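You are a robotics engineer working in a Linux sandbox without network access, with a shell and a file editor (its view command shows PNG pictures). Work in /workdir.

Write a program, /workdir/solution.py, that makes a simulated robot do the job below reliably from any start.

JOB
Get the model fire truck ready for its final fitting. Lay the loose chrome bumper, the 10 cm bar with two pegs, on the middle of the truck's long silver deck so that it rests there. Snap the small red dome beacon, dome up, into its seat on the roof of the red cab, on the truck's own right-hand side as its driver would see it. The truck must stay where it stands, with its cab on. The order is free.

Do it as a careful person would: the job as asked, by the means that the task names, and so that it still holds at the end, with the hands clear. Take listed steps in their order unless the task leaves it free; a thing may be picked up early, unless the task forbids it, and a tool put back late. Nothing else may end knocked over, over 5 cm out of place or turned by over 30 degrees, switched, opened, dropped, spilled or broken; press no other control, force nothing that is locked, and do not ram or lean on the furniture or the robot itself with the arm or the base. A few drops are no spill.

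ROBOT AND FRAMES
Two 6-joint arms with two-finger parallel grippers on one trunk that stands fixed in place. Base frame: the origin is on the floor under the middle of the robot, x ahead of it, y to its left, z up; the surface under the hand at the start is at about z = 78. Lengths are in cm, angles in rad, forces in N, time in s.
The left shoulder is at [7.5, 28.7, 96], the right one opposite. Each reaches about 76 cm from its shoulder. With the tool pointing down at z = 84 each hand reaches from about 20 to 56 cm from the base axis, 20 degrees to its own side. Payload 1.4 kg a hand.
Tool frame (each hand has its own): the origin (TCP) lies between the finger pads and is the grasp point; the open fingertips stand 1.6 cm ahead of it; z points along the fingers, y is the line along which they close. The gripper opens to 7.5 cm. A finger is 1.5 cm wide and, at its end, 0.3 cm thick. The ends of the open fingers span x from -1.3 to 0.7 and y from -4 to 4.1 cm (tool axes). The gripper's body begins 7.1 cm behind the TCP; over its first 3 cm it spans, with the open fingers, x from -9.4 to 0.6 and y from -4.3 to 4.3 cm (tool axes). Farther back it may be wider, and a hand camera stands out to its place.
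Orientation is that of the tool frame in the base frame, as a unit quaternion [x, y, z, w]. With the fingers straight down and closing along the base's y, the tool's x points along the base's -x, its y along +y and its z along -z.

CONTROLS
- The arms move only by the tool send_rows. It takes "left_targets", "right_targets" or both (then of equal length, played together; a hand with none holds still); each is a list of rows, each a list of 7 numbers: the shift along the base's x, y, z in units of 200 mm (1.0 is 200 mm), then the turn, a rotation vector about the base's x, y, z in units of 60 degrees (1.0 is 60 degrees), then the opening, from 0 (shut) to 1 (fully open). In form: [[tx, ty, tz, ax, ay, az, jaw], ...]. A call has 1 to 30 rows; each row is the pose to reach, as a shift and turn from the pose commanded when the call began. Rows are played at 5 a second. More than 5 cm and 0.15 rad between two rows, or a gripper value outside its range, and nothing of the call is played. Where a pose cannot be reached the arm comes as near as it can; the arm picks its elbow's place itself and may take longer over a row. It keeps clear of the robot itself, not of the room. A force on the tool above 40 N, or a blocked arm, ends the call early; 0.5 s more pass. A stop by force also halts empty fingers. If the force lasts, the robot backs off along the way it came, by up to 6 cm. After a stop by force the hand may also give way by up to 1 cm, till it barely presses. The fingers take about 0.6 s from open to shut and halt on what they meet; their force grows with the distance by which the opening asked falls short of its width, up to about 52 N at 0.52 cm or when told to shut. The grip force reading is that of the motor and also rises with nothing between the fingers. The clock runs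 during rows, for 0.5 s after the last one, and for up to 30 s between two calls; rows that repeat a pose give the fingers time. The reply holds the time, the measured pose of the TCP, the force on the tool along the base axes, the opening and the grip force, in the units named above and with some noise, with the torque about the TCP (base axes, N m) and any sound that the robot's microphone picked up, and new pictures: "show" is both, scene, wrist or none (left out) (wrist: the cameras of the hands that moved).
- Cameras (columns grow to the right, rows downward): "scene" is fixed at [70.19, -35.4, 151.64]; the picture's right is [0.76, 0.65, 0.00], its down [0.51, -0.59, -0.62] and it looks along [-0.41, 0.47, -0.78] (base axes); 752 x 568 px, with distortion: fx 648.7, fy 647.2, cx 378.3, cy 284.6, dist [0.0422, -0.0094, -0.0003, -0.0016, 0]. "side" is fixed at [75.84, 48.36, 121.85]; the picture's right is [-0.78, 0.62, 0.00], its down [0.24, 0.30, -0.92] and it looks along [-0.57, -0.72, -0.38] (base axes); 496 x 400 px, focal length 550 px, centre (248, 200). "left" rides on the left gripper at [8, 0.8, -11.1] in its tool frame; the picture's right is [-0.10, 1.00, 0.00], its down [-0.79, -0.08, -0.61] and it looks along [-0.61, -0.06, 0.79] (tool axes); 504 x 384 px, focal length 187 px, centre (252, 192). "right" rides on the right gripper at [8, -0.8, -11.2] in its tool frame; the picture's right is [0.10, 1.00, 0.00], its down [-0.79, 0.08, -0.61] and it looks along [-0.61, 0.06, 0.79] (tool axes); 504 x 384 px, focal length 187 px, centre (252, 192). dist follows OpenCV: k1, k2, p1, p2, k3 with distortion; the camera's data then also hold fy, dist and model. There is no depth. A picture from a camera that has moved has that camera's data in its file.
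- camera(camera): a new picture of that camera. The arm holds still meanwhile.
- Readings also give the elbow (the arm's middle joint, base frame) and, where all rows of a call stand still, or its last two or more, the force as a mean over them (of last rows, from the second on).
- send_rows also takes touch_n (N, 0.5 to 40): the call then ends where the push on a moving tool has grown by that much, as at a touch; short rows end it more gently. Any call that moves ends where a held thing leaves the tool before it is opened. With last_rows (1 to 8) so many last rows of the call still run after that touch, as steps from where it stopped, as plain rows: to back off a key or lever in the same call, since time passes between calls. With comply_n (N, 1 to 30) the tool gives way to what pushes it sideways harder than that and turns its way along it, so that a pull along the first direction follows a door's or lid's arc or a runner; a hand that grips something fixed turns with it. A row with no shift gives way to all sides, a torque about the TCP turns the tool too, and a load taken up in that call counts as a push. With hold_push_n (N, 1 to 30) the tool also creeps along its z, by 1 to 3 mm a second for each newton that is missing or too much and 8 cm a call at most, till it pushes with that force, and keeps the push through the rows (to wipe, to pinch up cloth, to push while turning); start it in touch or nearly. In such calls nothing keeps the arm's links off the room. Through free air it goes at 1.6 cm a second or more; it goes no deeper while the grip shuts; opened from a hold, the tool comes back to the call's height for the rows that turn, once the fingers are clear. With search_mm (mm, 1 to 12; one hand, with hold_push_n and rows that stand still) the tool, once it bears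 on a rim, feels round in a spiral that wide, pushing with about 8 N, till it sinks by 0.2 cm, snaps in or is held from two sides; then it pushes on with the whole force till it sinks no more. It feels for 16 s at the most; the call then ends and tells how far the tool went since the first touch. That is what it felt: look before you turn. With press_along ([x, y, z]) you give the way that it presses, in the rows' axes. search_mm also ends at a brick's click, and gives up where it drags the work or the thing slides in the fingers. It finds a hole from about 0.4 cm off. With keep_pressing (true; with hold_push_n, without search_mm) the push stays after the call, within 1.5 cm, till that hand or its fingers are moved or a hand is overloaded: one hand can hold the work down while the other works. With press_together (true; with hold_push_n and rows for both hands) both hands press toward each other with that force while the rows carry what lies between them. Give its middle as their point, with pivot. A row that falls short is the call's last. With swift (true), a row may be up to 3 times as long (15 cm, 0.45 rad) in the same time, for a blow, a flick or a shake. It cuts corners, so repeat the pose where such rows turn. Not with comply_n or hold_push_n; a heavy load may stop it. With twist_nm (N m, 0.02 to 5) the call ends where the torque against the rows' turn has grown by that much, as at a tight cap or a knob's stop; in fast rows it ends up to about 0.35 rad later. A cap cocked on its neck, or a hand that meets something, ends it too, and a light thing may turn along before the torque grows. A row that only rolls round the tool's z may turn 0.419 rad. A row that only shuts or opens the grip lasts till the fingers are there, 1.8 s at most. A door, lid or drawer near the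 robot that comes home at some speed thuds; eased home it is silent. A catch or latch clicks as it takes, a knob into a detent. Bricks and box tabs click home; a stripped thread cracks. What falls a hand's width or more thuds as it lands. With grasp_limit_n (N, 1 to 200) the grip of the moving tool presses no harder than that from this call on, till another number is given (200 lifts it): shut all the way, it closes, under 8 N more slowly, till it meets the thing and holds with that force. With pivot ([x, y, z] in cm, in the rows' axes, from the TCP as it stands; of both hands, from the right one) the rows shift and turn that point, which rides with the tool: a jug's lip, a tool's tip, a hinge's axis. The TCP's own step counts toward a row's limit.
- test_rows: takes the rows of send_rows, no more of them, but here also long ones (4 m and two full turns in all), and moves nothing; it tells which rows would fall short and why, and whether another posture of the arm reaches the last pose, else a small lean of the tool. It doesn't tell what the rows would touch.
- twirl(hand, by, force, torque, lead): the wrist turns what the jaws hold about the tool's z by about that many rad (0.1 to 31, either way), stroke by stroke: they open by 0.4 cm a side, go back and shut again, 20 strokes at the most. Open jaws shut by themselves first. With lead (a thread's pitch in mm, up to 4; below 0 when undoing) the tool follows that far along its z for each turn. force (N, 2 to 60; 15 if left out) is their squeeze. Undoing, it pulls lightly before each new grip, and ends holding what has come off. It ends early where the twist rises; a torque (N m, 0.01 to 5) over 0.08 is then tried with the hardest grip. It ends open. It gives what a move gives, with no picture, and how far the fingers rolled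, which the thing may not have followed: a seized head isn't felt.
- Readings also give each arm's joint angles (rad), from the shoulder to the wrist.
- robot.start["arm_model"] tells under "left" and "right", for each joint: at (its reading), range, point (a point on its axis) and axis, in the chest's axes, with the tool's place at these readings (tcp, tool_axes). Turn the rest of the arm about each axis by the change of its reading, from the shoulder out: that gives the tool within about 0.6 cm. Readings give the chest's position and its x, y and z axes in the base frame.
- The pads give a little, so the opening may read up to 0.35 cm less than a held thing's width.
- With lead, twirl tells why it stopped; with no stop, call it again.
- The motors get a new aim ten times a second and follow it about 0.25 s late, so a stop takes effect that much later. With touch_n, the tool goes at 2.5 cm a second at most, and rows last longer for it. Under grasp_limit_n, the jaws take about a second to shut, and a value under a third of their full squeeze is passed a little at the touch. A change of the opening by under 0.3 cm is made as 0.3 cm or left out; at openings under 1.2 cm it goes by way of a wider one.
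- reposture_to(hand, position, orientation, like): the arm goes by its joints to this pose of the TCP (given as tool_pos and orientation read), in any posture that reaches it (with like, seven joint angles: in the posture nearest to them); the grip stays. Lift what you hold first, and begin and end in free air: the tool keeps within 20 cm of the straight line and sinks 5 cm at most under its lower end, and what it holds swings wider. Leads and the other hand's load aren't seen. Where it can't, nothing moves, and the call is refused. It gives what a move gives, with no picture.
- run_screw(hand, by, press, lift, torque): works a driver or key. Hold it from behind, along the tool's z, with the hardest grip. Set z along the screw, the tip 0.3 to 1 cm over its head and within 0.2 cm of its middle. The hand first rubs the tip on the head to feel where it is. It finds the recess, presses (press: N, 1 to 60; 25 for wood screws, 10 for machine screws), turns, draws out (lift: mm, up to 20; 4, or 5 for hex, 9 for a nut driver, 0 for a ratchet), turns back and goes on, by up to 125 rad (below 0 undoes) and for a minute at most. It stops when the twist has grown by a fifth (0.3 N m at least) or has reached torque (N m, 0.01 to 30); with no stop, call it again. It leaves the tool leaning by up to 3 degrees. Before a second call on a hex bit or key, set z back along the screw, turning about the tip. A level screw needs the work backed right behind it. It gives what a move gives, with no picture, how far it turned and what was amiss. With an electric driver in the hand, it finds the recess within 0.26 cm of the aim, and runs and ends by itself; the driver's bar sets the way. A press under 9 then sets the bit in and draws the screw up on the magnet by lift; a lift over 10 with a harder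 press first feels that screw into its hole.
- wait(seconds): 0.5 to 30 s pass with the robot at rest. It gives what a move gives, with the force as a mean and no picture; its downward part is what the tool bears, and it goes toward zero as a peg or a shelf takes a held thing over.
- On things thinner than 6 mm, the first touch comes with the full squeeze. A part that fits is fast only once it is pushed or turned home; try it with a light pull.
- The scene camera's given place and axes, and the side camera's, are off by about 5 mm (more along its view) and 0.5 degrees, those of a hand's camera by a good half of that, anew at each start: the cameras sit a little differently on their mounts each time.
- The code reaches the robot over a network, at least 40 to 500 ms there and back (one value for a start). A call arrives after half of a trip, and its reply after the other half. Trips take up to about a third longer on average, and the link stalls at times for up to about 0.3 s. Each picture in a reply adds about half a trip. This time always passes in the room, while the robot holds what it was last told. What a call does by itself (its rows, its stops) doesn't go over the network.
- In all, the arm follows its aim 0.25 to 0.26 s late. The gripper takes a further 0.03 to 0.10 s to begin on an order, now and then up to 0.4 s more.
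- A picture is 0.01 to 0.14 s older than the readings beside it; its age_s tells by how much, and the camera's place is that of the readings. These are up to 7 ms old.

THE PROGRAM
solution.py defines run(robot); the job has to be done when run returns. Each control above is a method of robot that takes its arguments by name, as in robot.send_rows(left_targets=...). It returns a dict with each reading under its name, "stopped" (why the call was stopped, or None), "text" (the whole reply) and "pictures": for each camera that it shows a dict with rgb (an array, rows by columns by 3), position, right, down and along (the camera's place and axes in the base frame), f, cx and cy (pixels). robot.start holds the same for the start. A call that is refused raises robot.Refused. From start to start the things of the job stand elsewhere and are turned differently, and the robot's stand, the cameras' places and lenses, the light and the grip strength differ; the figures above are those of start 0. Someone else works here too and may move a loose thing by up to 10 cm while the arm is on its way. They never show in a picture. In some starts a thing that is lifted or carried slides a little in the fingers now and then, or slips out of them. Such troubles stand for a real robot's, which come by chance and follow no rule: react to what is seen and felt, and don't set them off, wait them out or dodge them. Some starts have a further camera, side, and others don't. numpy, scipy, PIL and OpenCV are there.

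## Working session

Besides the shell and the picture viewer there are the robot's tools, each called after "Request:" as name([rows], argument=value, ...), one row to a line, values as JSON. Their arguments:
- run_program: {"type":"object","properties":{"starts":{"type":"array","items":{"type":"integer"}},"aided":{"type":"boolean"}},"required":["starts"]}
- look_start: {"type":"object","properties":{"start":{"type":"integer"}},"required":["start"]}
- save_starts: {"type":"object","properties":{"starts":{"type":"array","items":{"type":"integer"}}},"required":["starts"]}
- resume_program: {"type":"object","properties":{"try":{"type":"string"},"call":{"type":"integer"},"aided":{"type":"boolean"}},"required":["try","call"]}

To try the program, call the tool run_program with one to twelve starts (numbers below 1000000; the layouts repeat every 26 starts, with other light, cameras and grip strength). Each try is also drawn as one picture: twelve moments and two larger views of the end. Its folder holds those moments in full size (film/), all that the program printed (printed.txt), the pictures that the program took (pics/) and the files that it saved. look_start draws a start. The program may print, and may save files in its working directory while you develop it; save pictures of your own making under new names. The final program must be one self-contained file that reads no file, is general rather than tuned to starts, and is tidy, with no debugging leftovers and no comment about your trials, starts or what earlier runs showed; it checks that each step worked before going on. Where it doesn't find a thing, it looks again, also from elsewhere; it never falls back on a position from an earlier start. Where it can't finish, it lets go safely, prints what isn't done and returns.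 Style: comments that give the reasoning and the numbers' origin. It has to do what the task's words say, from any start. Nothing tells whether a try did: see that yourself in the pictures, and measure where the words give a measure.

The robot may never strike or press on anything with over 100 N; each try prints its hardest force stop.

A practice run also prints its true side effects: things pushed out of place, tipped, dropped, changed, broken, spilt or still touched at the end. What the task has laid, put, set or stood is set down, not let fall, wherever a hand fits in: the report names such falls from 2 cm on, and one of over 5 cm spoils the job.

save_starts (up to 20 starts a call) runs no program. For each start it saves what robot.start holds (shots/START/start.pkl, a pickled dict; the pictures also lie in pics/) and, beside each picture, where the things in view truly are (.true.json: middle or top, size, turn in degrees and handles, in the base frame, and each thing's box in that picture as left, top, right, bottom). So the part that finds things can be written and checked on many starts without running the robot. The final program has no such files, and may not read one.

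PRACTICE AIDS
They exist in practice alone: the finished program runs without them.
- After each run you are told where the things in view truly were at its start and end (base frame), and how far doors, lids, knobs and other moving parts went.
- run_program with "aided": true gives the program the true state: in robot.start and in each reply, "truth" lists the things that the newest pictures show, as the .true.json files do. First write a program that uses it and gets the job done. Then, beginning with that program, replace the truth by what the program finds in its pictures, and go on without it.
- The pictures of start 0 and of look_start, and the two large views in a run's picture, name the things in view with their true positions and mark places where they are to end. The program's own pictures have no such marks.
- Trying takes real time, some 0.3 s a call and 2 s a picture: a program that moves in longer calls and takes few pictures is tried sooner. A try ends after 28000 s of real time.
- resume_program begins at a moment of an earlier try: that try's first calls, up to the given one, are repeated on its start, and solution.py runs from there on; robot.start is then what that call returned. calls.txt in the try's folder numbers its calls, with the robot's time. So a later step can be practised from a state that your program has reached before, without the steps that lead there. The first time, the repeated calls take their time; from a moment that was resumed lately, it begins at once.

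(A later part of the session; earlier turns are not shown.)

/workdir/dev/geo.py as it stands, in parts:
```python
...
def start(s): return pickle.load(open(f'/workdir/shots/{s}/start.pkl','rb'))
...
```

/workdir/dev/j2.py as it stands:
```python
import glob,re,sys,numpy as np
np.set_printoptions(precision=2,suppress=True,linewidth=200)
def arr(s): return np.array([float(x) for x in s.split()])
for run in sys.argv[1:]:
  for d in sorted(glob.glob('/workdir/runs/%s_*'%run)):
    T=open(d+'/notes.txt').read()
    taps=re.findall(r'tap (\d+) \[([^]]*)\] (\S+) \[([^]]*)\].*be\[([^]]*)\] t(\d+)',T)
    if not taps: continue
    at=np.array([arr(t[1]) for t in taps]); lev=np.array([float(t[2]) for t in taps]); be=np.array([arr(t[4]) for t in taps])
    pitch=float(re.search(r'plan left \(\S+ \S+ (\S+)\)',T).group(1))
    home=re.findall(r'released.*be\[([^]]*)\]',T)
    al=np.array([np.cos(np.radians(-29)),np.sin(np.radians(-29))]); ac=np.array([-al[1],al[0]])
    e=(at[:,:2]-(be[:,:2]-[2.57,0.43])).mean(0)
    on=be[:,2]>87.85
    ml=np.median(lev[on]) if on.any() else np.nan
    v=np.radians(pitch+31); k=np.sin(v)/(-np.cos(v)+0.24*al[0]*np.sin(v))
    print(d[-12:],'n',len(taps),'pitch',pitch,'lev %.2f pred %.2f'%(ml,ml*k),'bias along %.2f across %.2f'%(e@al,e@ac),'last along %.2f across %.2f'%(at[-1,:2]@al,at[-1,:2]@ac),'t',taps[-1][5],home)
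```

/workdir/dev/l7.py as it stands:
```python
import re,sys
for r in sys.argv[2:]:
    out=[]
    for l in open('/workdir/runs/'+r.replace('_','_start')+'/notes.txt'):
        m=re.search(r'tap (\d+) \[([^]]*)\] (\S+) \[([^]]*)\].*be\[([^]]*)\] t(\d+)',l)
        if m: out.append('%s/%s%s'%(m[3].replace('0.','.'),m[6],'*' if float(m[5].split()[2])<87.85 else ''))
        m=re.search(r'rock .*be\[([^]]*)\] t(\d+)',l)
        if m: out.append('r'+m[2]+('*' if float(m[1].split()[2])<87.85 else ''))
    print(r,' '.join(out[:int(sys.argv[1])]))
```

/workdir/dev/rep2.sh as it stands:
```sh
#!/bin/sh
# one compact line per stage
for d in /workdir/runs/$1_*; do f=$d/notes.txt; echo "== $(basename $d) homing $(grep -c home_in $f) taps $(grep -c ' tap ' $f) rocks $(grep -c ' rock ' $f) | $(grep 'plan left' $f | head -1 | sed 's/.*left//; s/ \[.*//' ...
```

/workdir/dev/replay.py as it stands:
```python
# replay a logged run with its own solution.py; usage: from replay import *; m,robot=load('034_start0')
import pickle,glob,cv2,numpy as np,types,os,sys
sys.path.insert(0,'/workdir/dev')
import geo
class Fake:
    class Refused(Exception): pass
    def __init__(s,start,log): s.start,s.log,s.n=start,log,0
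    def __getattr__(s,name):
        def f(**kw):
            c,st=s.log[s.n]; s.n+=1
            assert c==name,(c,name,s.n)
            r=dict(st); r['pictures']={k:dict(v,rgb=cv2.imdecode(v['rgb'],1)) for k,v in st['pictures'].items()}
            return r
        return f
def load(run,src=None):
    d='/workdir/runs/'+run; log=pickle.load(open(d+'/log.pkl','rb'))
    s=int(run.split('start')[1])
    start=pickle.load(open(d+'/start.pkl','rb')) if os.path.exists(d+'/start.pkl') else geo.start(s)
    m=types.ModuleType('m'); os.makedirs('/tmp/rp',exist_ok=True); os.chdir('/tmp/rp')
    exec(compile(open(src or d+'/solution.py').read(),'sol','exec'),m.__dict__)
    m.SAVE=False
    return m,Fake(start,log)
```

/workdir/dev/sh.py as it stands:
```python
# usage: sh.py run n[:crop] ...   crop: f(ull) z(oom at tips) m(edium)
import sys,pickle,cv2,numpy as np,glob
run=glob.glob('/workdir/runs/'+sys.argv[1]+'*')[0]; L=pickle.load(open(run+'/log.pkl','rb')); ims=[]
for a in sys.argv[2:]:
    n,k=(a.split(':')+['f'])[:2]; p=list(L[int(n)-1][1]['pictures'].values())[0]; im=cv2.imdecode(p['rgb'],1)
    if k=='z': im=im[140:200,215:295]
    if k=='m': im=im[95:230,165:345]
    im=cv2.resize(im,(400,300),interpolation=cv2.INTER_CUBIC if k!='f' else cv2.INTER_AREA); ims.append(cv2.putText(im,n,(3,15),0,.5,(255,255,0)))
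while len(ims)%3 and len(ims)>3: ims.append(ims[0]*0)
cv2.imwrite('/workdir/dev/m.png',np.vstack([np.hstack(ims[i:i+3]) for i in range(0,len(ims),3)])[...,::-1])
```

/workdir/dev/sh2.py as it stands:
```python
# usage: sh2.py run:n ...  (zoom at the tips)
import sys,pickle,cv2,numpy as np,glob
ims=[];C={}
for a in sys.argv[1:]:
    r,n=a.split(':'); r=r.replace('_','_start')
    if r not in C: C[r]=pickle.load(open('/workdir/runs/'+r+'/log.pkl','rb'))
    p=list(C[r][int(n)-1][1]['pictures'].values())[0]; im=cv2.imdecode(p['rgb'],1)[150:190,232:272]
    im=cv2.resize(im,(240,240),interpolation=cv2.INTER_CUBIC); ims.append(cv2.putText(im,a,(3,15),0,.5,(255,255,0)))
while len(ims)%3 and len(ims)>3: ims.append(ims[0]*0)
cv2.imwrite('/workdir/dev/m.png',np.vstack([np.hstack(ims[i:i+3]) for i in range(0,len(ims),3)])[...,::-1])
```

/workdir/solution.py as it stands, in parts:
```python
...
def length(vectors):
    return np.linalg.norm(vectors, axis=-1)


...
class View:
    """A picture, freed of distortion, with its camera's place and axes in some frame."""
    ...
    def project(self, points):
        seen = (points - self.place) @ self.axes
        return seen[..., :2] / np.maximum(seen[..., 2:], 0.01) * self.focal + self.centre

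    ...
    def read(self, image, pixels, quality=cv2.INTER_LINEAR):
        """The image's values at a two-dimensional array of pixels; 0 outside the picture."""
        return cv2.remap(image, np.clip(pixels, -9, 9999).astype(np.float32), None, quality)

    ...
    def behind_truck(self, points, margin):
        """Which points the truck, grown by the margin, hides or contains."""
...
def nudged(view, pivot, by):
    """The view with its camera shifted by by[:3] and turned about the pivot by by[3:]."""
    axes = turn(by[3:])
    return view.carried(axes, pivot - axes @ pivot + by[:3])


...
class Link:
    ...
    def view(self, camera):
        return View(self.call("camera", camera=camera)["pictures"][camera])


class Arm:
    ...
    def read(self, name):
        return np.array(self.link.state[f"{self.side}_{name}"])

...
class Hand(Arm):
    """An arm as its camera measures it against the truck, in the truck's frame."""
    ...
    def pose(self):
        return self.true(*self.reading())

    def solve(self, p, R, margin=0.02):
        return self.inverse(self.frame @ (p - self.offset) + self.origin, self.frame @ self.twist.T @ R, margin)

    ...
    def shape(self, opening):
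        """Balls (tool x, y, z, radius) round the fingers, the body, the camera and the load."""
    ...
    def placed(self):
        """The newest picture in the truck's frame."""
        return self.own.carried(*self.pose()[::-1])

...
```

Request:
run_program(starts=[122,123,124,125,126,127,128,129], aided=true)

```text
start 122: the program ran to its end; ended at 158 s after 95 calls; force stops 0; side effects: none; picture: runs/067_start122/film.png
truly, at the start (base frame, cm): chrome bumper middle [52.4, -20.5, 79.4], turned 152.0 degrees; truck deck top [40.2, -8.8, 83.8], turned -90.0 degrees; truck cab middle [40.0, 9.8, 83.8], turned -90.0 degrees; boom rest middle [40.0, 2.3, 85.1], turned -90.0 degrees; front left wheel middle [35.8, 7.5, 80.1], turned to -0.0 degrees (shut 0.0, open 360.0); front right wheel middle [44.2, 7.5, 80.1], turned to -0.0 degrees (shut 0.0, open 360.0); model fire truck middle [39.9, -7.9, 82.1], turned -90.0 degrees; roof beacon middle [52.0, 7.0, 78.6], turned -90.0 degrees; rear left wheel middle [36.5, -20.4, 80.1], turned to -0.0 degrees (shut 0.0, open 360.0); rear right wheel middle [43.4, -20.4, 80.1], turned to -0.0 degrees (shut 0.0, open 360.0); wax tin middle [60.5, -48.0, 78.7], turned -90.0 degrees; dusting brush middle [55.7, -68.4, 78.5], turned -89.0 degrees; cement brush middle [59.5, -66.1, 78.3], turned -92.0 degrees
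truly, at the end (base frame, cm): chrome bumper middle [41.2, -9.8, 85.0], turned 179.0 degrees; truck deck top [40.2, -9.0, 83.8], turned -90.0 degrees; truck cab middle [40.0, 9.6, 83.8], turned -89.0 degrees; rear left wheel middle [36.5, -20.6, 80.1], turned to 5.6 degrees (shut 0.0, open 360.0); rear right wheel middle [43.4, -20.6, 80.1], turned to 5.6 degrees (shut 0.0, open 360.0); roof beacon middle [42.6, 10.0, 87.7], turned -72.0 degrees; model fire truck middle [39.9, -8.1, 82.1], turned -90.0 degrees; front right wheel middle [44.2, 7.3, 80.1], turned to 5.6 degrees (shut 0.0, open 360.0); boom rest middle [40.0, 2.1, 85.1], turned -90.0 degrees; wax tin middle [60.5, -48.0, 78.7], turned -90.0 degrees; clothes peg leg middle [57.1, 59.0, 79.0], turned to -0.0 degrees (shut 0.0, open 14.0)
truly, parts that move: front left wheel turns from 0 (shut) to 360 (open) degrees: -0 at the start, -0 to 5.5 on the way, 5.5 at the end; front right wheel turns from 0 (shut) to 360 (open) degrees: -0 at the start, -0 to 5.6 on the way, 5.6 at the end; rear left wheel turns from 0 (shut) to 360 (open) degrees: -0 at the start, -0 to 5.6 on the way, 5.6 at the end; rear right wheel turns from 0 (shut) to 360 (open) degrees: -0 at the start, -0 to 5.6 on the way, 5.6 at the end; clothes peg leg turns from 0 (shut) to 14 (open) degrees: -0 at the start, -0 to -0 on the way, -0 at the end
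   #51 heard: snap

start 123: the program ran to its end; ended at 193 s after 93 calls; force stops 0; side effects: none; picture: runs/067_start123/film.png
truly, at the start (base frame, cm): chrome bumper middle [51.6, -29.4, 79.2], turned -173.0 degrees; truck deck top [40.2, -13.8, 83.8], turned -90.0 degrees; truck cab middle [40.0, 4.8, 83.8], turned -90.0 degrees; boom rest middle [40.0, -2.7, 85.1], turned -90.0 degrees; front left wheel middle [35.8, 2.5, 80.1], turned to -0.0 degrees (shut 0.0, open 360.0); model fire truck middle [39.9, -12.9, 82.1], turned -90.0 degrees; roof beacon middle [52.0, 2.0, 78.6], turned -90.0 degrees; rear left wheel middle [36.5, -25.4, 80.1], turned to -0.0 degrees (shut 0.0, open 360.0); wax tin middle [60.5, -53.0, 78.7], turned -90.0 degrees
truly, at the end (base frame, cm): chrome bumper middle [40.3, -13.3, 85.0], turned 179.0 degrees; truck deck top [40.2, -13.6, 83.8], turned -90.0 degrees; truck cab middle [39.8, 5.1, 83.8], turned -89.0 degrees; rear left wheel middle [36.6, -25.2, 80.1], turned to -5.5 degrees (shut 0.0, open 360.0); model fire truck middle [39.9, -12.7, 82.1], turned -90.0 degrees; roof beacon middle [42.4, 5.5, 87.7], turned -74.0 degrees; boom rest middle [40.0, -2.4, 85.1], turned -90.0 degrees; front left wheel middle [35.8, 2.7, 80.1], turned to -5.5 degrees (shut 0.0, open 360.0)
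truly, parts that move: front left wheel turns from 0 (shut) to 360 (open) degrees: -0 at the start, -5.5 to 1 on the way, -5.5 at the end; rear left wheel turns from 0 (shut) to 360 (open) degrees: -0 at the start, -5.5 to 1 on the way, -5.5 at the end; clothes peg leg turns from 0 (shut) to 14 (open) degrees: -0 at the start, -0 to -0 on the way, -0 at the end; front right wheel turns from 0 (shut) to 360 (open) degrees: 0.5 at the start, -5.9 to 0.5 on the way, -5.9 at the end; magnifier head turns from -15 (shut) to 60 (open) degrees: -0 at the start, -0 to -0 on the way, -0 at the end; boom turns from 0 (shut) to 45 (open) degrees: 0 at the start, 0 to 0 on the way, 0 at the end; rear right wheel turns from 0 (shut) to 360 (open) degrees: -5.5 at the start, -5.5 to -5.5 on the way, -5.5 at the end
   #57 heard: snap

start 124: the program ran to its end; ended at 166 s after 106 calls; force stops 0; side effects: none; picture: runs/067_start124/film.png
truly, at the start (base frame, cm): chrome bumper middle [56.6, -19.3, 79.4], turned 124.0 degrees; truck deck top [45.2, -3.8, 83.8], turned -90.0 degrees; truck cab middle [45.0, 14.8, 83.8], turned -90.0 degrees; front left wheel middle [40.8, 12.5, 80.1], turned to -0.0 degrees (shut 0.0, open 360.0); boom rest middle [45.0, 7.4, 85.1], turned -90.0 degrees; model fire truck middle [44.9, -2.9, 82.1], turned -90.0 degrees; rear left wheel middle [41.5, -15.4, 80.1], turned to -0.0 degrees (shut 0.0, open 360.0); wax tin middle [65.5, -43.0, 78.7], turned -90.0 degrees; dusting brush middle [60.7, -63.4, 78.5], turned -89.0 degrees
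truly, at the end (base frame, cm): chrome bumper middle [45.2, -4.1, 85.0], turned -178.0 degrees; truck deck top [45.2, -4.0, 83.8], turned -90.0 degrees; truck cab middle [44.9, 14.4, 83.8], turned -89.0 degrees; roof beacon middle [47.4, 14.8, 87.7], turned -72.0 degrees; rear left wheel middle [41.6, -15.6, 80.1], turned to 5.6 degrees (shut 0.0, open 360.0); front left wheel middle [40.8, 12.3, 80.1], turned to 5.6 degrees (shut 0.0, open 360.0); boom rest middle [45.0, 7.1, 85.1], turned -90.0 degrees
truly, parts that move: front left wheel turns from 0 (shut) to 360 (open) degrees: -0 at the start, -0 to 5.6 on the way, 5.6 at the end; rear left wheel turns from 0 (shut) to 360 (open) degrees: -0 at the start, -0 to 5.6 on the way, 5.6 at the end; front right wheel turns from 0 (shut) to 360 (open) degrees: 3.5 at the start, 3.5 to 4.5 on the way, 4.5 at the end; magnifier head turns from -15 (shut) to 60 (open) degrees: -0 at the start, -0 to -0 on the way, -0 at the end; boom turns from 0 (shut) to 45 (open) degrees: 0 at the start, 0 to 0 on the way, 0 at the end; boom extension slides from 0 (shut) to 150 (open) mm: 0 at the start, 0 to 0 on the way, 0 at the end
   #69 heard: snap

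start 125: the program ran to its end; ended at 313 s after 198 calls; force stops 0; side effects: none; picture: runs/067_start125/film.png
truly, at the start (base frame, cm): chrome bumper middle [58.5, -15.2, 79.3], turned 5.0 degrees; truck deck top [45.2, -3.8, 83.8], turned -90.0 degrees; truck cab middle [45.0, 14.8, 83.8], turned -90.0 degrees; front left wheel middle [40.8, 12.5, 80.1], turned to -0.0 degrees (shut 0.0, open 360.0); boom rest middle [45.0, 7.3, 85.1], turned -90.0 degrees; front right wheel middle [49.2, 12.5, 80.1], turned to -0.0 degrees (shut 0.0, open 360.0); model fire truck middle [44.9, -2.9, 82.1], turned -90.0 degrees; roof beacon middle [57.0, 12.0, 78.6], turned -90.0 degrees; rear left wheel middle [41.5, -15.4, 80.1], turned to -0.0 degrees (shut 0.0, open 360.0); rear right wheel middle [48.4, -15.4, 80.1], turned to -0.0 degrees (shut 0.0, open 360.0); wax tin middle [65.5, -43.0, 78.7], turned -90.0 degrees; dusting brush middle [60.7, -63.4, 78.5], turned -89.0 degrees
truly, at the end (base frame, cm): chrome bumper middle [45.3, -3.6, 85.0], turned 179.0 degrees; truck deck top [45.2, -3.6, 83.8], turned -90.0 degrees; truck cab middle [45.0, 15.2, 83.8], turned -90.0 degrees; roof beacon middle [47.6, 15.5, 87.7], turned -71.0 degrees; rear left wheel middle [41.6, -15.2, 80.1], turned to -5.6 degrees (shut 0.0, open 360.0); rear right wheel middle [48.5, -15.2, 80.1], turned to -5.6 degrees (shut 0.0, open 360.0); boom rest middle [45.0, 7.5, 85.1], turned -90.0 degrees; front right wheel middle [49.2, 12.7, 80.1], turned to -5.6 degrees (shut 0.0, open 360.0)
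truly, parts that move: front left wheel turns from 0 (shut) to 360 (open) degrees: -0 at the start, -5.6 to 0.1 on the way, -5.5 at the end; front right wheel turns from 0 (shut) to 360 (open) degrees: -0 at the start, -5.7 to -0 on the way, -5.6 at the end; rear left wheel turns from 0 (shut) to 360 (open) degrees: -0 at the start, -5.6 to 0.1 on the way, -5.6 at the end; rear right wheel turns from 0 (shut) to 360 (open) degrees: -0 at the start, -5.7 to -0 on the way, -5.6 at the end
   #159 heard: snap

start 126: the program ran to its end; ended at 325 s after 206 calls; force stops 0; side effects: none; picture: runs/067_start126/film.png
truly, at the start (base frame, cm): chrome bumper middle [56.7, -16.0, 79.4], turned -63.0 degrees; truck deck top [45.2, -8.8, 83.8], turned -90.0 degrees; truck cab middle [45.0, 9.8, 83.8], turned -90.0 degrees; front left wheel middle [40.8, 7.5, 80.1], turned to -0.0 degrees (shut 0.0, open 360.0); boom rest middle [45.0, 2.3, 85.1], turned -90.0 degrees; front right wheel middle [49.2, 7.5, 80.1], turned to -0.0 degrees (shut 0.0, open 360.0); model fire truck middle [44.9, -7.9, 82.1], turned -90.0 degrees; rear left wheel middle [41.5, -20.4, 80.1], turned to -0.0 degrees (shut 0.0, open 360.0); roof beacon middle [57.0, 7.0, 78.6], turned -90.0 degrees; rear right wheel middle [48.4, -20.4, 80.1], turned to -0.0 degrees (shut 0.0, open 360.0); wax tin middle [65.5, -48.0, 78.7], turned -90.0 degrees
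truly, at the end (base frame, cm): chrome bumper middle [45.7, -8.8, 85.0], turned 3.0 degrees; truck deck top [45.2, -9.0, 83.8], turned -90.0 degrees; truck cab middle [44.9, 9.7, 83.8], turned -89.0 degrees; rear left wheel middle [41.6, -20.6, 80.1], turned to 5.5 degrees (shut 0.0, open 360.0); rear right wheel middle [48.5, -20.6, 80.1], turned to 5.6 degrees (shut 0.0, open 360.0); roof beacon middle [47.5, 10.1, 87.7], turned -72.0 degrees; front left wheel middle [40.8, 7.3, 80.1], turned to 5.6 degrees (shut 0.0, open 360.0); model fire truck middle [44.9, -8.1, 82.1], turned -90.0 degrees
truly, parts that move: front left wheel turns from 0 (shut) to 360 (open) degrees: -0 at the start, -0 to 5.9 on the way, 5.6 at the end; front right wheel turns from 0 (shut) to 360 (open) degrees: -0 at the start, -0 to 5.8 on the way, 5.6 at the end; rear left wheel turns from 0 (shut) to 360 (open) degrees: -0 at the start, -0 to 5.6 on the way, 5.5 at the end; rear right wheel turns from 0 (shut) to 360 (open) degrees: -0 at the start, -0 to 5.8 on the way, 5.6 at the end
   #171 heard: snap

start 127: the program ran to its end; ended at 161 s after 83 calls; force stops 0; side effects: none; picture: runs/067_start127/film.png
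truly, at the start (base frame, cm): chrome bumper middle [57.4, -19.8, 79.2], turned 20.0 degrees; truck deck top [45.2, -3.8, 83.8], turned -90.0 degrees; truck cab middle [45.0, 14.8, 83.8], turned -90.0 degrees; front left wheel middle [40.8, 12.5, 80.1], turned to -0.0 degrees (shut 0.0, open 360.0); boom rest middle [45.0, 7.3, 85.1], turned -90.0 degrees; model fire truck middle [44.9, -2.9, 82.1], turned -90.0 degrees; front right wheel middle [49.2, 12.5, 80.1], turned to -0.0 degrees (shut 0.0, open 360.0); roof beacon middle [57.0, 12.0, 78.6], turned -90.0 degrees; rear left wheel middle [41.5, -15.4, 80.1], turned to -0.0 degrees (shut 0.0, open 360.0); rear right wheel middle [48.4, -15.4, 80.1], turned to -0.0 degrees (shut 0.0, open 360.0); wax tin middle [65.5, -43.0, 78.7], turned -90.0 degrees; dusting brush middle [60.7, -63.4, 78.5], turned -89.0 degrees; cement brush middle [64.5, -61.1, 78.3], turned -92.0 degrees
truly, at the end (base frame, cm): chrome bumper middle [45.8, -3.7, 85.0], turned 179.0 degrees; truck deck top [45.2, -4.0, 83.8], turned -90.0 degrees; truck cab middle [45.0, 14.4, 83.8], turned -90.0 degrees; rear left wheel middle [41.6, -15.6, 80.1], turned to 5.6 degrees (shut 0.0, open 360.0); roof beacon middle [47.6, 14.8, 87.7], turned -70.0 degrees; front left wheel middle [40.8, 12.3, 80.1], turned to 5.6 degrees (shut 0.0, open 360.0); rear right wheel middle [48.5, -15.6, 80.1], turned to 5.6 degrees (shut 0.0, open 360.0); boom rest middle [45.0, 7.1, 85.1], turned -90.0 degrees; front right wheel middle [49.2, 12.3, 80.1], turned to 5.6 degrees (shut 0.0, open 360.0)
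truly, parts that move: front left wheel turns from 0 (shut) to 360 (open) degrees: -0 at the start, -0 to 7 on the way, 5.6 at the end; front right wheel turns from 0 (shut) to 360 (open) degrees: -0 at the start, -0 to 7 on the way, 5.6 at the end; rear left wheel turns from 0 (shut) to 360 (open) degrees: -0 at the start, -0 to 5.6 on the way, 5.6 at the end; rear right wheel turns from 0 (shut) to 360 (open) degrees: -0 at the start, -0 to 7.1 on the way, 5.6 at the end
   #46 heard: snap

start 128: the program ran to its end; ended at 159 s after 88 calls; force stops 0; side effects: none; picture: runs/067_start128/film.png
truly, at the start (base frame, cm): chrome bumper middle [53.1, -16.5, 79.3], turned -5.0 degrees; truck deck top [40.2, -3.8, 83.8], turned -90.0 degrees; truck cab middle [40.0, 14.8, 83.8], turned -90.0 degrees; boom rest middle [40.0, 7.3, 85.1], turned -90.0 degrees; front left wheel middle [35.8, 12.5, 80.1], turned to -0.0 degrees (shut 0.0, open 360.0); front right wheel middle [44.2, 12.5, 80.1], turned to -0.0 degrees (shut 0.0, open 360.0); model fire truck middle [39.9, -2.9, 82.1], turned -90.0 degrees; roof beacon middle [52.0, 12.0, 78.6], turned -90.0 degrees; rear left wheel middle [36.5, -15.4, 80.1], turned to -0.0 degrees (shut 0.0, open 360.0); rear right wheel middle [43.4, -15.4, 80.1], turned to -0.0 degrees (shut 0.0, open 360.0); wax tin middle [60.5, -43.0, 78.7], turned -90.0 degrees; dusting brush middle [55.7, -63.4, 78.5], turned -89.0 degrees; cement brush middle [59.5, -61.1, 78.3], turned -92.0 degrees; wide paint brush middle [63.0, -61.2, 78.4], turned -86.0 degrees
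truly, at the end (base frame, cm): chrome bumper middle [40.9, -4.6, 85.0], turned 179.0 degrees; truck deck top [40.2, -4.4, 83.8], turned -90.0 degrees; truck cab middle [39.8, 14.2, 83.8], turned -89.0 degrees; rear left wheel middle [36.6, -16.0, 80.1], turned to 16.9 degrees (shut 0.0, open 360.0); roof beacon middle [42.4, 14.7, 87.7], turned -67.0 degrees; front left wheel middle [35.8, 11.9, 80.1], turned to 16.9 degrees (shut 0.0, open 360.0); rear right wheel middle [43.5, -16.0, 80.1], turned to 17.0 degrees (shut 0.0, open 360.0); boom rest middle [40.0, 6.7, 85.1], turned -90.0 degrees; front right wheel middle [44.2, 11.9, 80.1], turned to 16.9 degrees (shut 0.0, open 360.0); wax tin middle [60.5, -43.0, 78.7], turned -90.0 degrees
truly, parts that move: front left wheel turns from 0 (shut) to 360 (open) degrees: -0 at the start, -0 to 17.1 on the way, 16.9 at the end; front right wheel turns from 0 (shut) to 360 (open) degrees: -0 at the start, -0 to 17.1 on the way, 16.9 at the end; rear left wheel turns from 0 (shut) to 360 (open) degrees: -0 at the start, -0 to 16.9 on the way, 16.9 at the end; rear right wheel turns from 0 (shut) to 360 (open) degrees: -0 at the start, -0 to 17.2 on the way, 17 at the end
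   #52 heard: snap

start 129: the program ran to its end; ended at 168 s after 88 calls; force stops 0; side effects: none; picture: runs/067_start129/film.png
truly, at the start (base frame, cm): chrome bumper middle [51.7, -18.1, 79.4], turned -110.0 degrees; truck deck top [40.2, -13.8, 83.8], turned -90.0 degrees; truck cab middle [40.0, 4.8, 83.8], turned -90.0 degrees; rear left wheel middle [36.5, -25.4, 80.1], turned to -0.0 degrees (shut 0.0, open 360.0); rear right wheel middle [43.4, -25.4, 80.1], turned to -0.0 degrees (shut 0.0, open 360.0); model fire truck middle [39.9, -12.9, 82.1], turned -90.0 degrees; front left wheel middle [35.8, 2.5, 80.1], turned to -0.0 degrees (shut 0.0, open 360.0); boom rest middle [40.0, -2.7, 85.1], turned -90.0 degrees; front right wheel middle [44.2, 2.5, 80.1], turned to -0.0 degrees (shut 0.0, open 360.0); roof beacon middle [52.0, 2.0, 78.6], turned -90.0 degrees
truly, at the end (base frame, cm): chrome bumper middle [40.8, -14.8, 85.0], turned 1.0 degrees; truck deck top [40.2, -14.4, 83.8], turned -90.0 degrees; truck cab middle [40.0, 4.1, 83.8], turned -90.0 degrees; rear left wheel middle [36.5, -26.0, 80.1], turned to 16.9 degrees (shut 0.0, open 360.0); rear right wheel middle [43.4, -26.0, 80.1], turned to 16.9 degrees (shut 0.0, open 360.0); model fire truck middle [39.9, -13.6, 82.1], turned -90.0 degrees; boom rest middle [40.0, -3.3, 85.1], turned -90.0 degrees; roof beacon middle [42.6, 4.5, 87.7], turned -66.0 degrees; front left wheel middle [35.8, 1.9, 80.1], turned to 16.9 degrees (shut 0.0, open 360.0)
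truly, parts that move: rear left wheel turns from 0 (shut) to 360 (open) degrees: -0 at the start, -0 to 16.9 on the way, 16.9 at the end; rear right wheel turns from 0 (shut) to 360 (open) degrees: -0 at the start, -0 to 17 on the way, 16.9 at the end; front left wheel turns from 0 (shut) to 360 (open) degrees: -0 at the start, -0 to 17 on the way, 16.9 at the end; front right wheel turns from 0 (shut) to 360 (open) degrees: -0 at the start, -0 to 17 on the way, 16.9 at the end; clothes peg leg turns from 0 (shut) to 14 (open) degrees: -0 at the start, -0 to -0 on the way, -0 at the end; magnifier head turns from -15 (shut) to 60 (open) degrees: -0 at the start, -0 to -0 on the way, -0 at the end; boom turns from 0 (shut) to 45 (open) degrees: 0 at the start, 0 to 0 on the way, 0 at the end
   #50 heard: snap
```

```bash
cd /workdir/dev; ./rep2.sh 067; python3 j2.py 067; python3 l7.py 50 067_125 067_126; grep -h -A1 carried ../runs/067_*/notes.txt | sed 's/dR.*//' | grep -v '^--' | paste - - | cut -c1-150
```

```text
== 067_start122 homing 20 taps 2 rocks 0 |  (15.12 -55 18) t4 w0.61  |  right (0.00 (-90 (-0.15 0 0) 2.80 0) 0 0 0)  w 1.41 t2 y152  | bu[  1.2 -19.4  85. ] t0 y179
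== 067_start123 homing 12 taps 5 rocks 0 |  (20.50 -50 24) t8 w0.61  |  right (0.00 (-90 (-0.15 0 0) 2.80 0) 0 0 0)  w 1.41 t0 y-173  | bu[  0.5 -18.4  85. ] t0 y179
== 067_start124 homing 15 taps 7 rocks 0 |  (22.70 -50 24) t1 w0.6  |  right (16.00 (-90 (-0.15 0 0) 2.80 0) 0 16 0)  w 1.4 t2 y124  | bu[  0.3 -18.5  85. ] t0 y-178
== 067_start125 homing 17 taps 29 rocks 0 |  (18.18 -55 21) t1 w0.61  |  right (10.00 (-90 (-0.15 0 0) 2.80 0) 0 0 4)  w 1.41 t3 y5  | bu[  0.3 -18.8  85. ] t0 y179
== 067_start126 homing 17 taps 31 rocks 0 |  (27.12 -55 30) t2 w0.59  |  right (15.98 (90 (-0.15 0 0) 2.80 0) 0 12 0)  w 1.4 t3 y-62  | bu[  0.8 -18.5  85. ] t0 y3
== 067_start127 homing 13 taps 2 rocks 0 |  (22.44 -50 24) t1 w0.62  |  right (10.00 (-90 (-0.15 0 0) 2.80 0) 0 0 4)  w 1.41 t5 y19  | bu[  0.8 -18.1  85. ] t0 y179
== 067_start128 homing 14 taps 3 rocks 0 |  (9.12 -55 12) t2 w0.61  |  right (0.00 (-90 (-0.15 0 0) 2.80 0) 0 0 0)  w 1.41 t2 y-6  | bu[  1.1 -18.8  85. ] t0 y179
== 067_start129 homing 17 taps 1 rocks 0 |  (18.12 -55 21) t0 w0.59  |  right (0.00 (90 (-0.15 0 0) 2.80 0) 0 0 0)  w 1.4 t3 y-109  | bu[  0.8 -18.9  85. ] t0 y1
067_start122 n 2 pitch 18.0 lev -0.09 pred 0.14 bias along 0.04 across -0.01 last along 0.08 across -0.02 t 2 [' 2.6  0.4 87.7']
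067_start123 n 5 pitch 24.0 lev 0.00 pred -0.00 bias along 0.13 across -0.01 last along 0.08 across -0.00 t 5 [' 2.6  0.4 87.7']
067_start124 n 7 pitch 24.0 lev 0.07 pred -0.14 bias along -0.15 across 0.11 last along -0.17 across 0.09 t 1 [' 2.5  0.4 87.7']
067_start125 n 29 pitch 21.0 lev -0.01 pred 0.03 bias along 0.02 across -0.04 last along 0.15 across -0.07 t 5 [' 2.6  0.3 87.7']
067_start126 n 31 pitch 30.0 lev 0.02 pred -0.06 bias along -0.06 across -0.07 last along -0.05 across -0.06 t 1 [' 2.6  0.4 87.7']
067_start127 n 2 pitch 24.0 lev nan pred nan bias along -0.18 across 0.03 last along -0.15 across 0.02 t 0 [' 2.6  0.4 87.7']
067_start128 n 3 pitch 12.0 lev 0.01 pred -0.01 bias along 0.12 across -0.09 last along 0.11 across -0.05 t 2 [' 2.6  0.4 87.7']
067_start129 n 1 pitch 21.0 lev nan pred nan bias along 0.12 across -0.11 last along 0.16 across -0.12 t 1 [' 2.6  0.4 87.7']
067_125 -.04/2 -.00/5 -.02/5 -.02/5 -.01/5 -.01/5 -.03/5 -.04/5 -.01/5 -.01/5 -.01/5 -.03/5 .03/5 .00/5 -.00/5 -.03/5 -.02/5 -.02/5 -.03/5 -.02/5 -.03/5* -.02/5 -.00/5 .01/5* .00/5 .01/5 -.02/5 .00/5 -.19/5*
067_126 -.02/3 -.00/3* -.01/3 -.04/3 -.02/6 .04/5 .00/5* .02/5 .05/5 .01/5 .02/5 .02/5 -.01/5 .00/5 .06/5 .03/6 .02/5 -.03/6 .02/5 .00/5 .04/5 .02/5 -.00/5 .04/5 .01/5 .01/5 .06/5 .04/5 .01/5 .03/5 -.23/1*
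#85 carried 1.41 <r dp[-0.59 -1.38 -0.64] 	#85 over deck False <r dp[-0.59 -1.38 -0.64] 
#82 carried 1.41 <r dp[-0.66 -0.82  0.11] 	#82 over deck False <r dp[-0.66 -0.82  0.11] 
#94 carried 1.4 <r dp[-2.57  0.77  0.13] 	#94 over deck True <r dp[-2.42  0.67  0.15] 
#186 carried 1.41 <r dp[-0.15 -0.25 -0.04] 	#186 over deck False <r dp[-0.15 -0.25 -0.04] 
#196 carried 1.4 <r dp[-0.44 -0.13 -0.06] 	#196 over deck True <r dp[ 0.07 -0.48 -0.06] 
#74 carried 1.41 <r dp[-0.35  0.62  0.26] 	#74 over deck False <r dp[-0.35  0.62  0.26] 
#78 carried 1.41 <r dp[-0.47  0.02  0.09] 	#78 over deck False <r dp[-0.47  0.02  0.09] 
#79 carried 1.4 <r dp[ 1.15 -0.46  0.09] 	#79 over deck False <r dp[ 1.15 -0.46  0.09] 
```

```bash
cd /workdir/dev; cat > h1.py <<'E'
# capture the placed views at 'pressed' and at each later look till 'before close'
from replay import *
import sys,io,contextlib,copy
class Stop(Exception): pass
out={}
for run in sys.argv[2:]:
    m,robot=load(run); m.pickle=types.SimpleNamespace(dump=lambda *a:None)
    rec=[]; H={}
    lk=m.Hand.look
    def look(self):
        v=lk(self); H[self.side]=self; return v
    m.Hand.look=look
    def note(*w):
        if w[0]=='pressed' or (rec and w[0] in('  home_in',)):
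            h=H['left']; rec.append((robot.n,dict(h.placed().__dict__),h.pose(),float(h.read('gripper_width'))))
        if w[0]=='before close': raise Stop
    m.note=note
    with contextlib.redirect_stdout(io.StringIO()):
        try: m.run(robot)
        except Stop: pass
    out[run]=[rec[0]]+rec[-3:]
pickle.dump(out,open('/workdir/dev/'+sys.argv[1],'wb'))
E
(python3 h1.py h_a.pkl 067_start12{2,3,4,5} & python3 h1.py h_b.pkl 067_start12{6,7,8,9}; wait)
cat > h2.py <<'E'
import sys,types,numpy as np,cv2,pickle,re,glob
m=types.ModuleType('m'); exec(open('/workdir/solution.py').read(),m.__dict__)
from numpy.linalg import norm
UP,TABLE=m.UP,m.TABLE
def mk(d):
    v=m.View.__new__(m.View); v.__dict__.update(d); return v
def grain(view):
    light=np.log(view.red+view.green+view.blue+30)
    return cv2.GaussianBlur(light,(0,0),S1)-cv2.GaussianBlur(light,(0,0),S2)
def align(view,before,pivot,reach=16):
    a,b=grain(before),grain(view)
    px=np.stack(np.meshgrid(np.arange(12,492,2.),np.arange(12,260,2.)),-1)
    rays=np.dstack([(px-before.centre)/before.focal,np.ones(px.shape[:2])])@before.axes.T
    pts=before.place+rays*((TABLE-before.place[2])/np.minimum(rays[...,2:],-1e-3))
    clear=lambda v:cv2.erode(v.clear,np.ones((15,15)),borderValue=0)
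    ok=(m.length(pts-pivot)<reach)&~before.behind_truck(pts,1.0)&(before.read(clear(before),px)>.99)&(view.read(clear(view),view.project(pts))>.99)
    pts=pts[ok][None]; want=before.read(a,px)[ok]
    slack=np.array([.2,.2,.2,.01,.01,.01]); by=np.zeros(6)
    gx,gy=cv2.Sobel(b,-1,1,0)/8,cv2.Sobel(b,-1,0,1)/8
    for it in range(15):
        P=m.nudged(view,pivot,by*slack).project(pts)
        D=np.stack([(m.nudged(view,pivot,(by+.01*u)*slack).project(pts)-P)[0]/.01 for u in np.eye(6)],-1)
        J=view.read(gx,P)[0][:,None]*D[:,0]+view.read(gy,P)[0][:,None]*D[:,1]
        r=view.read(b,P,cv2.INTER_CUBIC)[0]-want
        s=1.5*np.median(abs(r)); W=J.T/(s*s+r*r/4)/10
        A=W@J+np.eye(6); by-=np.linalg.solve(A,W@r+by)
    return by*slack,np.sqrt(np.diag(np.linalg.inv(A)))*slack,np.corrcoef(r+want,want)[0,1],len(want)
D={}
for f in sorted(glob.glob('/workdir/dev/h_*.pkl')): D.update(pickle.load(open(f,'rb')))
if __name__=='__main__':
  S1,S2=0.8,3
  for run,rec in D.items():
    T=open('/workdir/runs/'+run+'/notes.txt').read()
    lev=[float(x) for x in re.findall(r'tap \d+ \[[^]]*\] (\S+)',T)]
    ref=mk(rec[0][1]); o=[]
    for n,d,(p,R),w in rec[1:]:
        by,sd,c,N=align(mk(d),ref,p+R@[0.45,0,1.6]); o.append('%+.3f'%by[2])
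    print(run[-3:],*o,by[:2],np.degrees(by[3:]),'sd %.3f c %.2f'%(sd[2],c),N,'lev',np.median(lev[:-1]) if len(lev)>1 else None,re.search(r'closed <.*\] (t.*)',T)[1])
E
python3 h2.py; python3 sh.py 067_start122 85 && cp m.png m1.png && python3 sh.py 067_start127 74 && cp m.png m2.png && python3 sh.py 067_start129 79 && python3 -c "
import cv2,numpy as np
cv2.imwrite('m.png',np.hstack([cv2.imread(f) for f in ('m1.png','m2.png','m.png')]))"
```

```text
122 -0.082 -0.055 -0.068 [ 0.   -0.06] [ 0.02 -0.08 -0.15] sd 0.008 c 0.97 12381 lev -0.09 t4 y-95> 0.61 [-0.08  0.03  0.01] 
123 -0.068 -0.010 -0.006 [-0.01  0.03] [ 0.03 -0.15  0.02] sd 0.011 c 0.99 7629 lev 0.0 t8 y-93> 0.61 [ 0.06 -0.02  0.06] 
124 -0.035 -0.075 -0.081 [0.03 0.02] [ 0.08 -0.31  0.04] sd 0.008 c 0.99 8630 lev 0.07 t1 y-90> 0.6 [ 0.05 -0.    0.13] 
125 -0.079 -0.052 -0.052 [0.03 0.01] [ 0.04 -0.13  0.01] sd 0.005 c 0.98 13365 lev -0.015 t1 y-90> 0.61 [ 0.16 -0.07  0.29] 
126 -0.055 -0.019 -0.028 [-0.02 -0.01] [ 0.06 -0.12 -0.03] sd 0.010 c 0.98 10197 lev 0.015 t2 y-90> 0.59 [0.01 0.02 0.  ] 
127 -0.075 -0.081 -0.071 [-0.02 -0.04] [ 0.07 -0.18 -0.  ] sd 0.012 c 0.99 7148 lev 0.09 t1 y-90> 0.62 [0.01 0.02 0.01] 
128 -0.050 -0.050 -0.034 [-0.02 -0.07] [ 0.04 -0.02 -0.17] sd 0.006 c 0.98 13509 lev 0.009999999999999998 t2 y-90> 0.61 [0.   0.02 0.  ] 
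129 -0.044 -0.050 -0.035 [0.05 0.03] [-0.06 -0.06 -0.01] sd 0.004 c 0.99 13156 lev None t0 y-90> 0.59 [0.01 0.   0.01] 
```

View /workdir/dev/m.png

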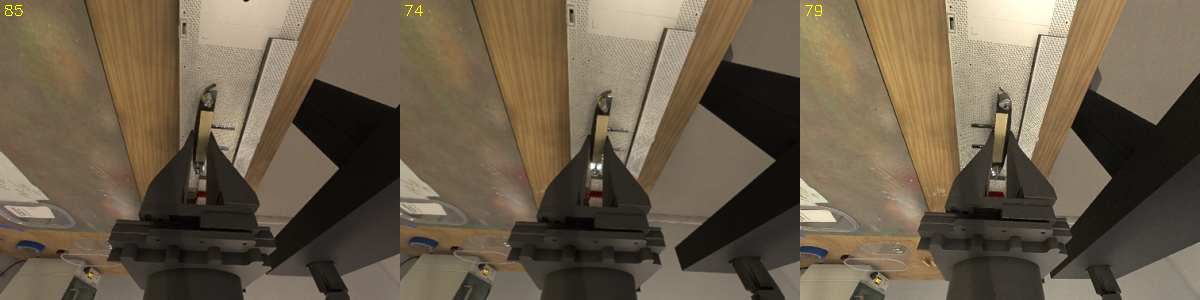

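```bash
cd /workdir/dev; cat > c1.py <<'E'
import glob,re,sys,numpy as np,pickle
np.set_printoptions(precision=2,suppress=True,linewidth=200)
A=lambda s:np.array(s.split(),float)
for run in sys.argv[1:]:
  for d in sorted(glob.glob('/workdir/runs/%s_*'%run)):
    T=open(d+'/notes.txt').read()
    m=re.search(r'#(\d+) +home_in \[([^]]*)\] *\n#\d+ before close.*> \[([^]]*)\] *\n#\d+ closed <.*\] t(\d+).*> (\S+) \[([^]]*)\]',T)
    if not m: continue
    yaw,pitch=map(float,re.findall(r'plan left \(\S+ (\S+) (\S+)\)',T[:m.start()])[-1]); f=np.array([np.cos(np.radians(yaw)),np.sin(np.radians(yaw)),0]); s=np.array([-f[1],f[0],0])
    e,j=-A(m[2]),A(m[6]); l=re.search(r'lifted <.*\] t(\d+).*> (\S+) \[([^]]*)\]',T)
    sh=(A(l[3])-A(m[3])) if l else np.zeros(3)
    print(d.split('/')[-1].replace('start',''),'p%2d'%pitch,'off f%+.2f s%+.2f z%+.2f'%(e@f,e@s,e[2]),'| jump f%+.2f s%+.2f z%+.2f'%(j@f,j@s,j[2]),'| t%2s w%s'%(m[4],m[5]),'| shift x%+.2f y%+.2f'%tuple(sh[:2]))
E
python3 c1.py 060 061 064 067
```

```text
060_12 p27 off f-0.08 s-0.01 z+0.01 | jump f-0.01 s-0.02 z+0.03 | t 0 w0.6 | shift x+0.06 y-0.04
060_17 p33 off f-0.00 s+0.03 z+0.06 | jump f-0.02 s+0.03 z+0.00 | t 1 w0.58 | shift x-0.03 y+0.01
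060_3 p18 off f+0.00 s-0.03 z+0.05 | jump f+0.00 s+0.00 z-0.01 | t 2 w0.59 | shift x+0.03 y+0.02
060_7 p24 off f+0.08 s-0.03 z+0.06 | jump f+0.05 s-0.00 z+0.04 | t 1 w0.6 | shift x+0.02 y-0.01
061_104 p21 off f+0.07 s+0.02 z+0.06 | jump f-0.01 s+0.02 z+0.00 | t 3 w0.59 | shift x-0.04 y+0.02
061_105 p27 off f-0.02 s+0.03 z+0.03 | jump f+0.22 s+0.08 z+0.34 | t10 w0.59 | shift x+0.11 y+0.01
061_106 p15 off f+0.00 s+0.00 z+0.06 | jump f+0.07 s+0.06 z-0.24 | t13 w0.76 | shift x-0.21 y-0.03
061_108 p27 off f-0.13 s-0.01 z-0.01 | jump f+0.14 s+0.21 z+0.30 | t 2 w0.6 | shift x+0.29 y+0.09
061_109 p12 off f-0.02 s-0.01 z-0.05 | jump f+0.02 s-0.01 z+0.02 | t 3 w0.61 | shift x+0.04 y-0.01
061_110 p27 off f+0.01 s-0.04 z-0.00 | jump f+0.01 s+0.04 z+0.04 | t11 w0.63 | shift x-0.22 y+0.02
061_112 p24 off f+0.07 s-0.03 z-0.07 | jump f+0.02 s-0.02 z+0.01 | t 7 w0.65 | shift x+0.03 y+0.02
061_113 p 9 off f+0.06 s-0.02 z+0.04 | jump f+0.06 s+0.08 z+0.05 | t 2 w0.62 | shift x-0.04 y+0.00
061_114 p30 off f-0.02 s-0.01 z-0.07 | jump f+0.07 s+0.11 z+0.17 | t 3 w0.59 | shift x+0.18 y-0.03
061_115 p 9 off f+0.12 s+0.04 z+0.06 | jump f-0.10 s-0.07 z+0.07 | t 0 w0.6 | shift x+0.08 y-0.04
064_106 p15 off f-0.10 s+0.01 z+0.06 | jump f+0.01 s+0.01 z+0.00 | t 0 w0.59 | shift x+0.04 y+0.03
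064_108 p27 off f+0.01 s-0.02 z+0.02 | jump f-0.00 s+0.01 z+0.01 | t 2 w0.6 | shift x+0.00 y-0.01
064_110 p27 off f+0.02 s+0.02 z-0.02 | jump f+0.09 s+0.05 z+0.17 | t20 w0.58 | shift x-0.10 y+0.00
064_114 p30 off f-0.03 s-0.03 z-0.03 | jump f-0.01 s+0.03 z-0.01 | t 1 w0.59 | shift x+0.09 y-0.03
064_116 p30 off f-0.01 s-0.02 z-0.05 | jump f-0.01 s+0.03 z+0.00 | t 2 w0.6 | shift x+0.01 y+0.01
064_117 p18 off f+0.03 s-0.02 z-0.06 | jump f-0.01 s+0.01 z+0.00 | t 5 w0.6 | shift x+0.07 y-0.01
064_118 p27 off f-0.04 s-0.00 z-0.04 | jump f+0.01 s-0.01 z+0.00 | t 2 w0.6 | shift x-0.02 y-0.01
064_119 p27 off f-0.05 s-0.04 z+0.02 | jump f-0.00 s+0.01 z+0.00 | t 2 w0.62 | shift x+0.04 y-0.03
064_120 p30 off f+0.08 s+0.01 z+0.01 | jump f-0.10 s-0.02 z-0.02 | t 0 w0.53 | shift x+0.00 y+0.00
064_121 p33 off f-0.06 s-0.02 z-0.02 | jump f-0.01 s-0.00 z+0.01 | t10 w0.62 | shift x-0.12 y-0.05
067_122 p18 off f+0.14 s-0.01 z-0.02 | jump f-0.07 s-0.05 z+0.01 | t 4 w0.61 | shift x+0.01 y-0.05
067_123 p24 off f+0.07 s+0.01 z+0.02 | jump f+0.05 s+0.03 z+0.06 | t 8 w0.61 | shift x+0.04 y-0.01
067_124 p24 off f+0.08 s-0.03 z-0.01 | jump f+0.03 s+0.04 z+0.13 | t 1 w0.6 | shift x+0.02 y+0.01
067_125 p21 off f+0.05 s-0.01 z-0.02 | jump f+0.15 s+0.09 z+0.29 | t 1 w0.61 | shift x+0.15 y-0.01
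067_126 p30 off f+0.06 s+0.00 z+0.06 | jump f-0.01 s+0.02 z+0.00 | t 2 w0.59 | shift x+0.03 y-0.01
067_127 p24 off f-0.01 s+0.03 z-0.04 | jump f-0.01 s+0.02 z+0.01 | t 1 w0.62 | shift x+0.10 y+0.03
067_128 p12 off f+0.01 s+0.01 z-0.00 | jump f-0.02 s+0.01 z+0.00 | t 2 w0.61 | shift x+0.05 y-0.01
067_129 p21 off f-0.01 s-0.00 z+0.02 | jump f+0.01 s+0.01 z+0.01 | t 0 w0.59 | shift x+0.11 y-0.07
```

```bash
cd /workdir/dev; sed -n 5,22p ../runs/064_start120/notes.txt | cut -c1-170; for d in ../runs/06[0147]_*; do grep -A1 -E 'touch <l' $d/notes.txt | head -2 | sed 's/.*> //; s/.*home_in//' | tr '\n' ' ' | sed 's/0.90//; s/#.. pressed//'; echo -n "| "; done
```

```text
#12 lookout <l dp[ 1.09 -0.39  0.25] dR[-0.1 -1.5  1. ] be[12.  -2.6 78.6] t0 y-90> True 
#12 plan left (27.12 -55 30) [12.2 -2.8 78.8] 
#14 hover ((0.29 [12.3 -2.5 78.8])) <l dp[ 1.09 -0.39  0.25] dR[-0.1 -1.5  1. ] be[12.  -2.6 78.6] t0 y-90> 
#17   home_in [ 0.18 -0.15  0.18] 
#18 touch <l dp[ 1.09 -0.39  0.25] dR[-0.1 -1.5  1. ] be[12.  -2.6 78.6] t0 y-90> 0.90 0.23 
#20   home_in [-0.08  0.15 -0.07] 
#22   home_in [0.06 0.12 0.04] 
#24   home_in [-0.06  0.06 -0.01] 
#24 before close <l dp[ 1.09 -0.39  0.02] dR[-0.1 -1.5  1. ] be[12.  -2.6 78.6] t0 y-90> [ 0.46 -0.    1.46] 
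#26 closed <l dp[ 1.09 -0.39  0.02] dR[-0.1 -1.5  1. ] be[11.9 -2.5 78.6] t0 y-90> 0.53 [-0.07  0.07 -0.02] 
#28 TROUBLE seat_beacon the beacon is not in the fingers <l dp[ 1.09 -0.39  0.02] dR[-0.1 -1.5  1. ] be[11.7 -2.4 81.1] t0 y-90> bu[ 12.  -30.4  79.4] t3 y-149 
#29 TROUBLE seat_beacon the left arm was stopped: stopped in row 5 (left hand): the held thing left the tool; the commanded pose is now the measured one <l dp[ 1.09 -0.39
#36 seek beacon ((0.19 [  9.9 -14.6  78.8]) (0.08 [18.3 15.6 78.8])) 
#38 lookout <r dp[0.96 0.04 0.12] dR[-2.1 -2.2  1.6] be[  9.7 -14.2  78.5] t103 y-174> True 
#41 touch <r dp[0.96 0.04 0.12] dR[-2.1 -2.2  1.6] be[  9.7 -14.2  78.5] t103 y-174> 0.90 0.08 
#43 lookout <l dp[ 1.09 -0.34  0.35] dR[ 0.1 -1.1  1.1] be[  9.7 -14.2  78.5] t103 y-174> True 
#43 plan left (99.31 -85 45) [  9.9 -14.6  78.8] 
#45 hover () <l dp[ 1.09 -0.34  0.35] dR[ 0.1 -1.1  1.1] be[  9.7 -14.2  78.5] t103 y-174> 
 -0.17   [ 0.32 -0.25  0.28]  |  0.22   [-0.3   0.26 -0.  ]  |  0.20   [-0.18  0.18 -0.15]  |  0.10   [ 0.04 -0.13  0.23]  |  0.06   [-0.09 -0.04  0.02]  |  0.43   [-0.36  0.43 -0.21]  |  0.14   [-0.25 -0.03  0.01]  |  0.38   [-0.35  0.32 -0.19]  |  0.03   [-0.    0.   -0.35]  |  0.68   [-0.42  0.59  0.23]  |  0.48   [-0.22  0.62  0.16]  |  0.23   [-0.1   0.12  0.18]  |  -0.04   [ 0.13 -0.34  0.01]  |  0.08   [-0.13  0.1   0.31]  |  0.20   [-0.36  0.02 -0.12]  |  0.43   [-0.33  0.33  0.08]  |  0.62   [-0.62  0.7  -0.26]  |  0.01   [ 0.04 -0.1  -0.17]  |  -0.15   [ 0.26 -0.47  0.08]  |  -0.12   [ 0.21 -0.18 -0.01]  |  0.44   [-0.41  0.56 -0.08]  |  -0.26  1.40 -0.34  |  0.23   [-0.08  0.15 -0.07]  |  0.08   [ 0.09  0.03 -0.12]  |  0.17    |  0.07    |  0.18    |  0.11    |  -0.01    |  0.40    |  0.14    |  0.08    | 
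```

```bash
cd /workdir/dev; grep -h -E 'before close|closed <|lifted <' ../runs/067_start126/notes.txt ../runs/064_start121/notes.txt | cut -c1-14; python3 sh2.py 064_120:24 064_120:26 064_120:28 $(grep -h -E 'before close|closed <|lifted <' ../runs/067_start126/notes.txt | sed 's/#\([0-9]*\).*/067_126:\1/') $(grep -h -E 'before close|closed <|lifted <' ../runs/064_start121/notes.txt | sed 's/#\([0-9]*\).*/064_121:\1/')
```

```text
#39 before clo
#41 closed <l 
#43 lifted <l 
#41 before clo
#43 closed <l 
#45 lifted <l 
```

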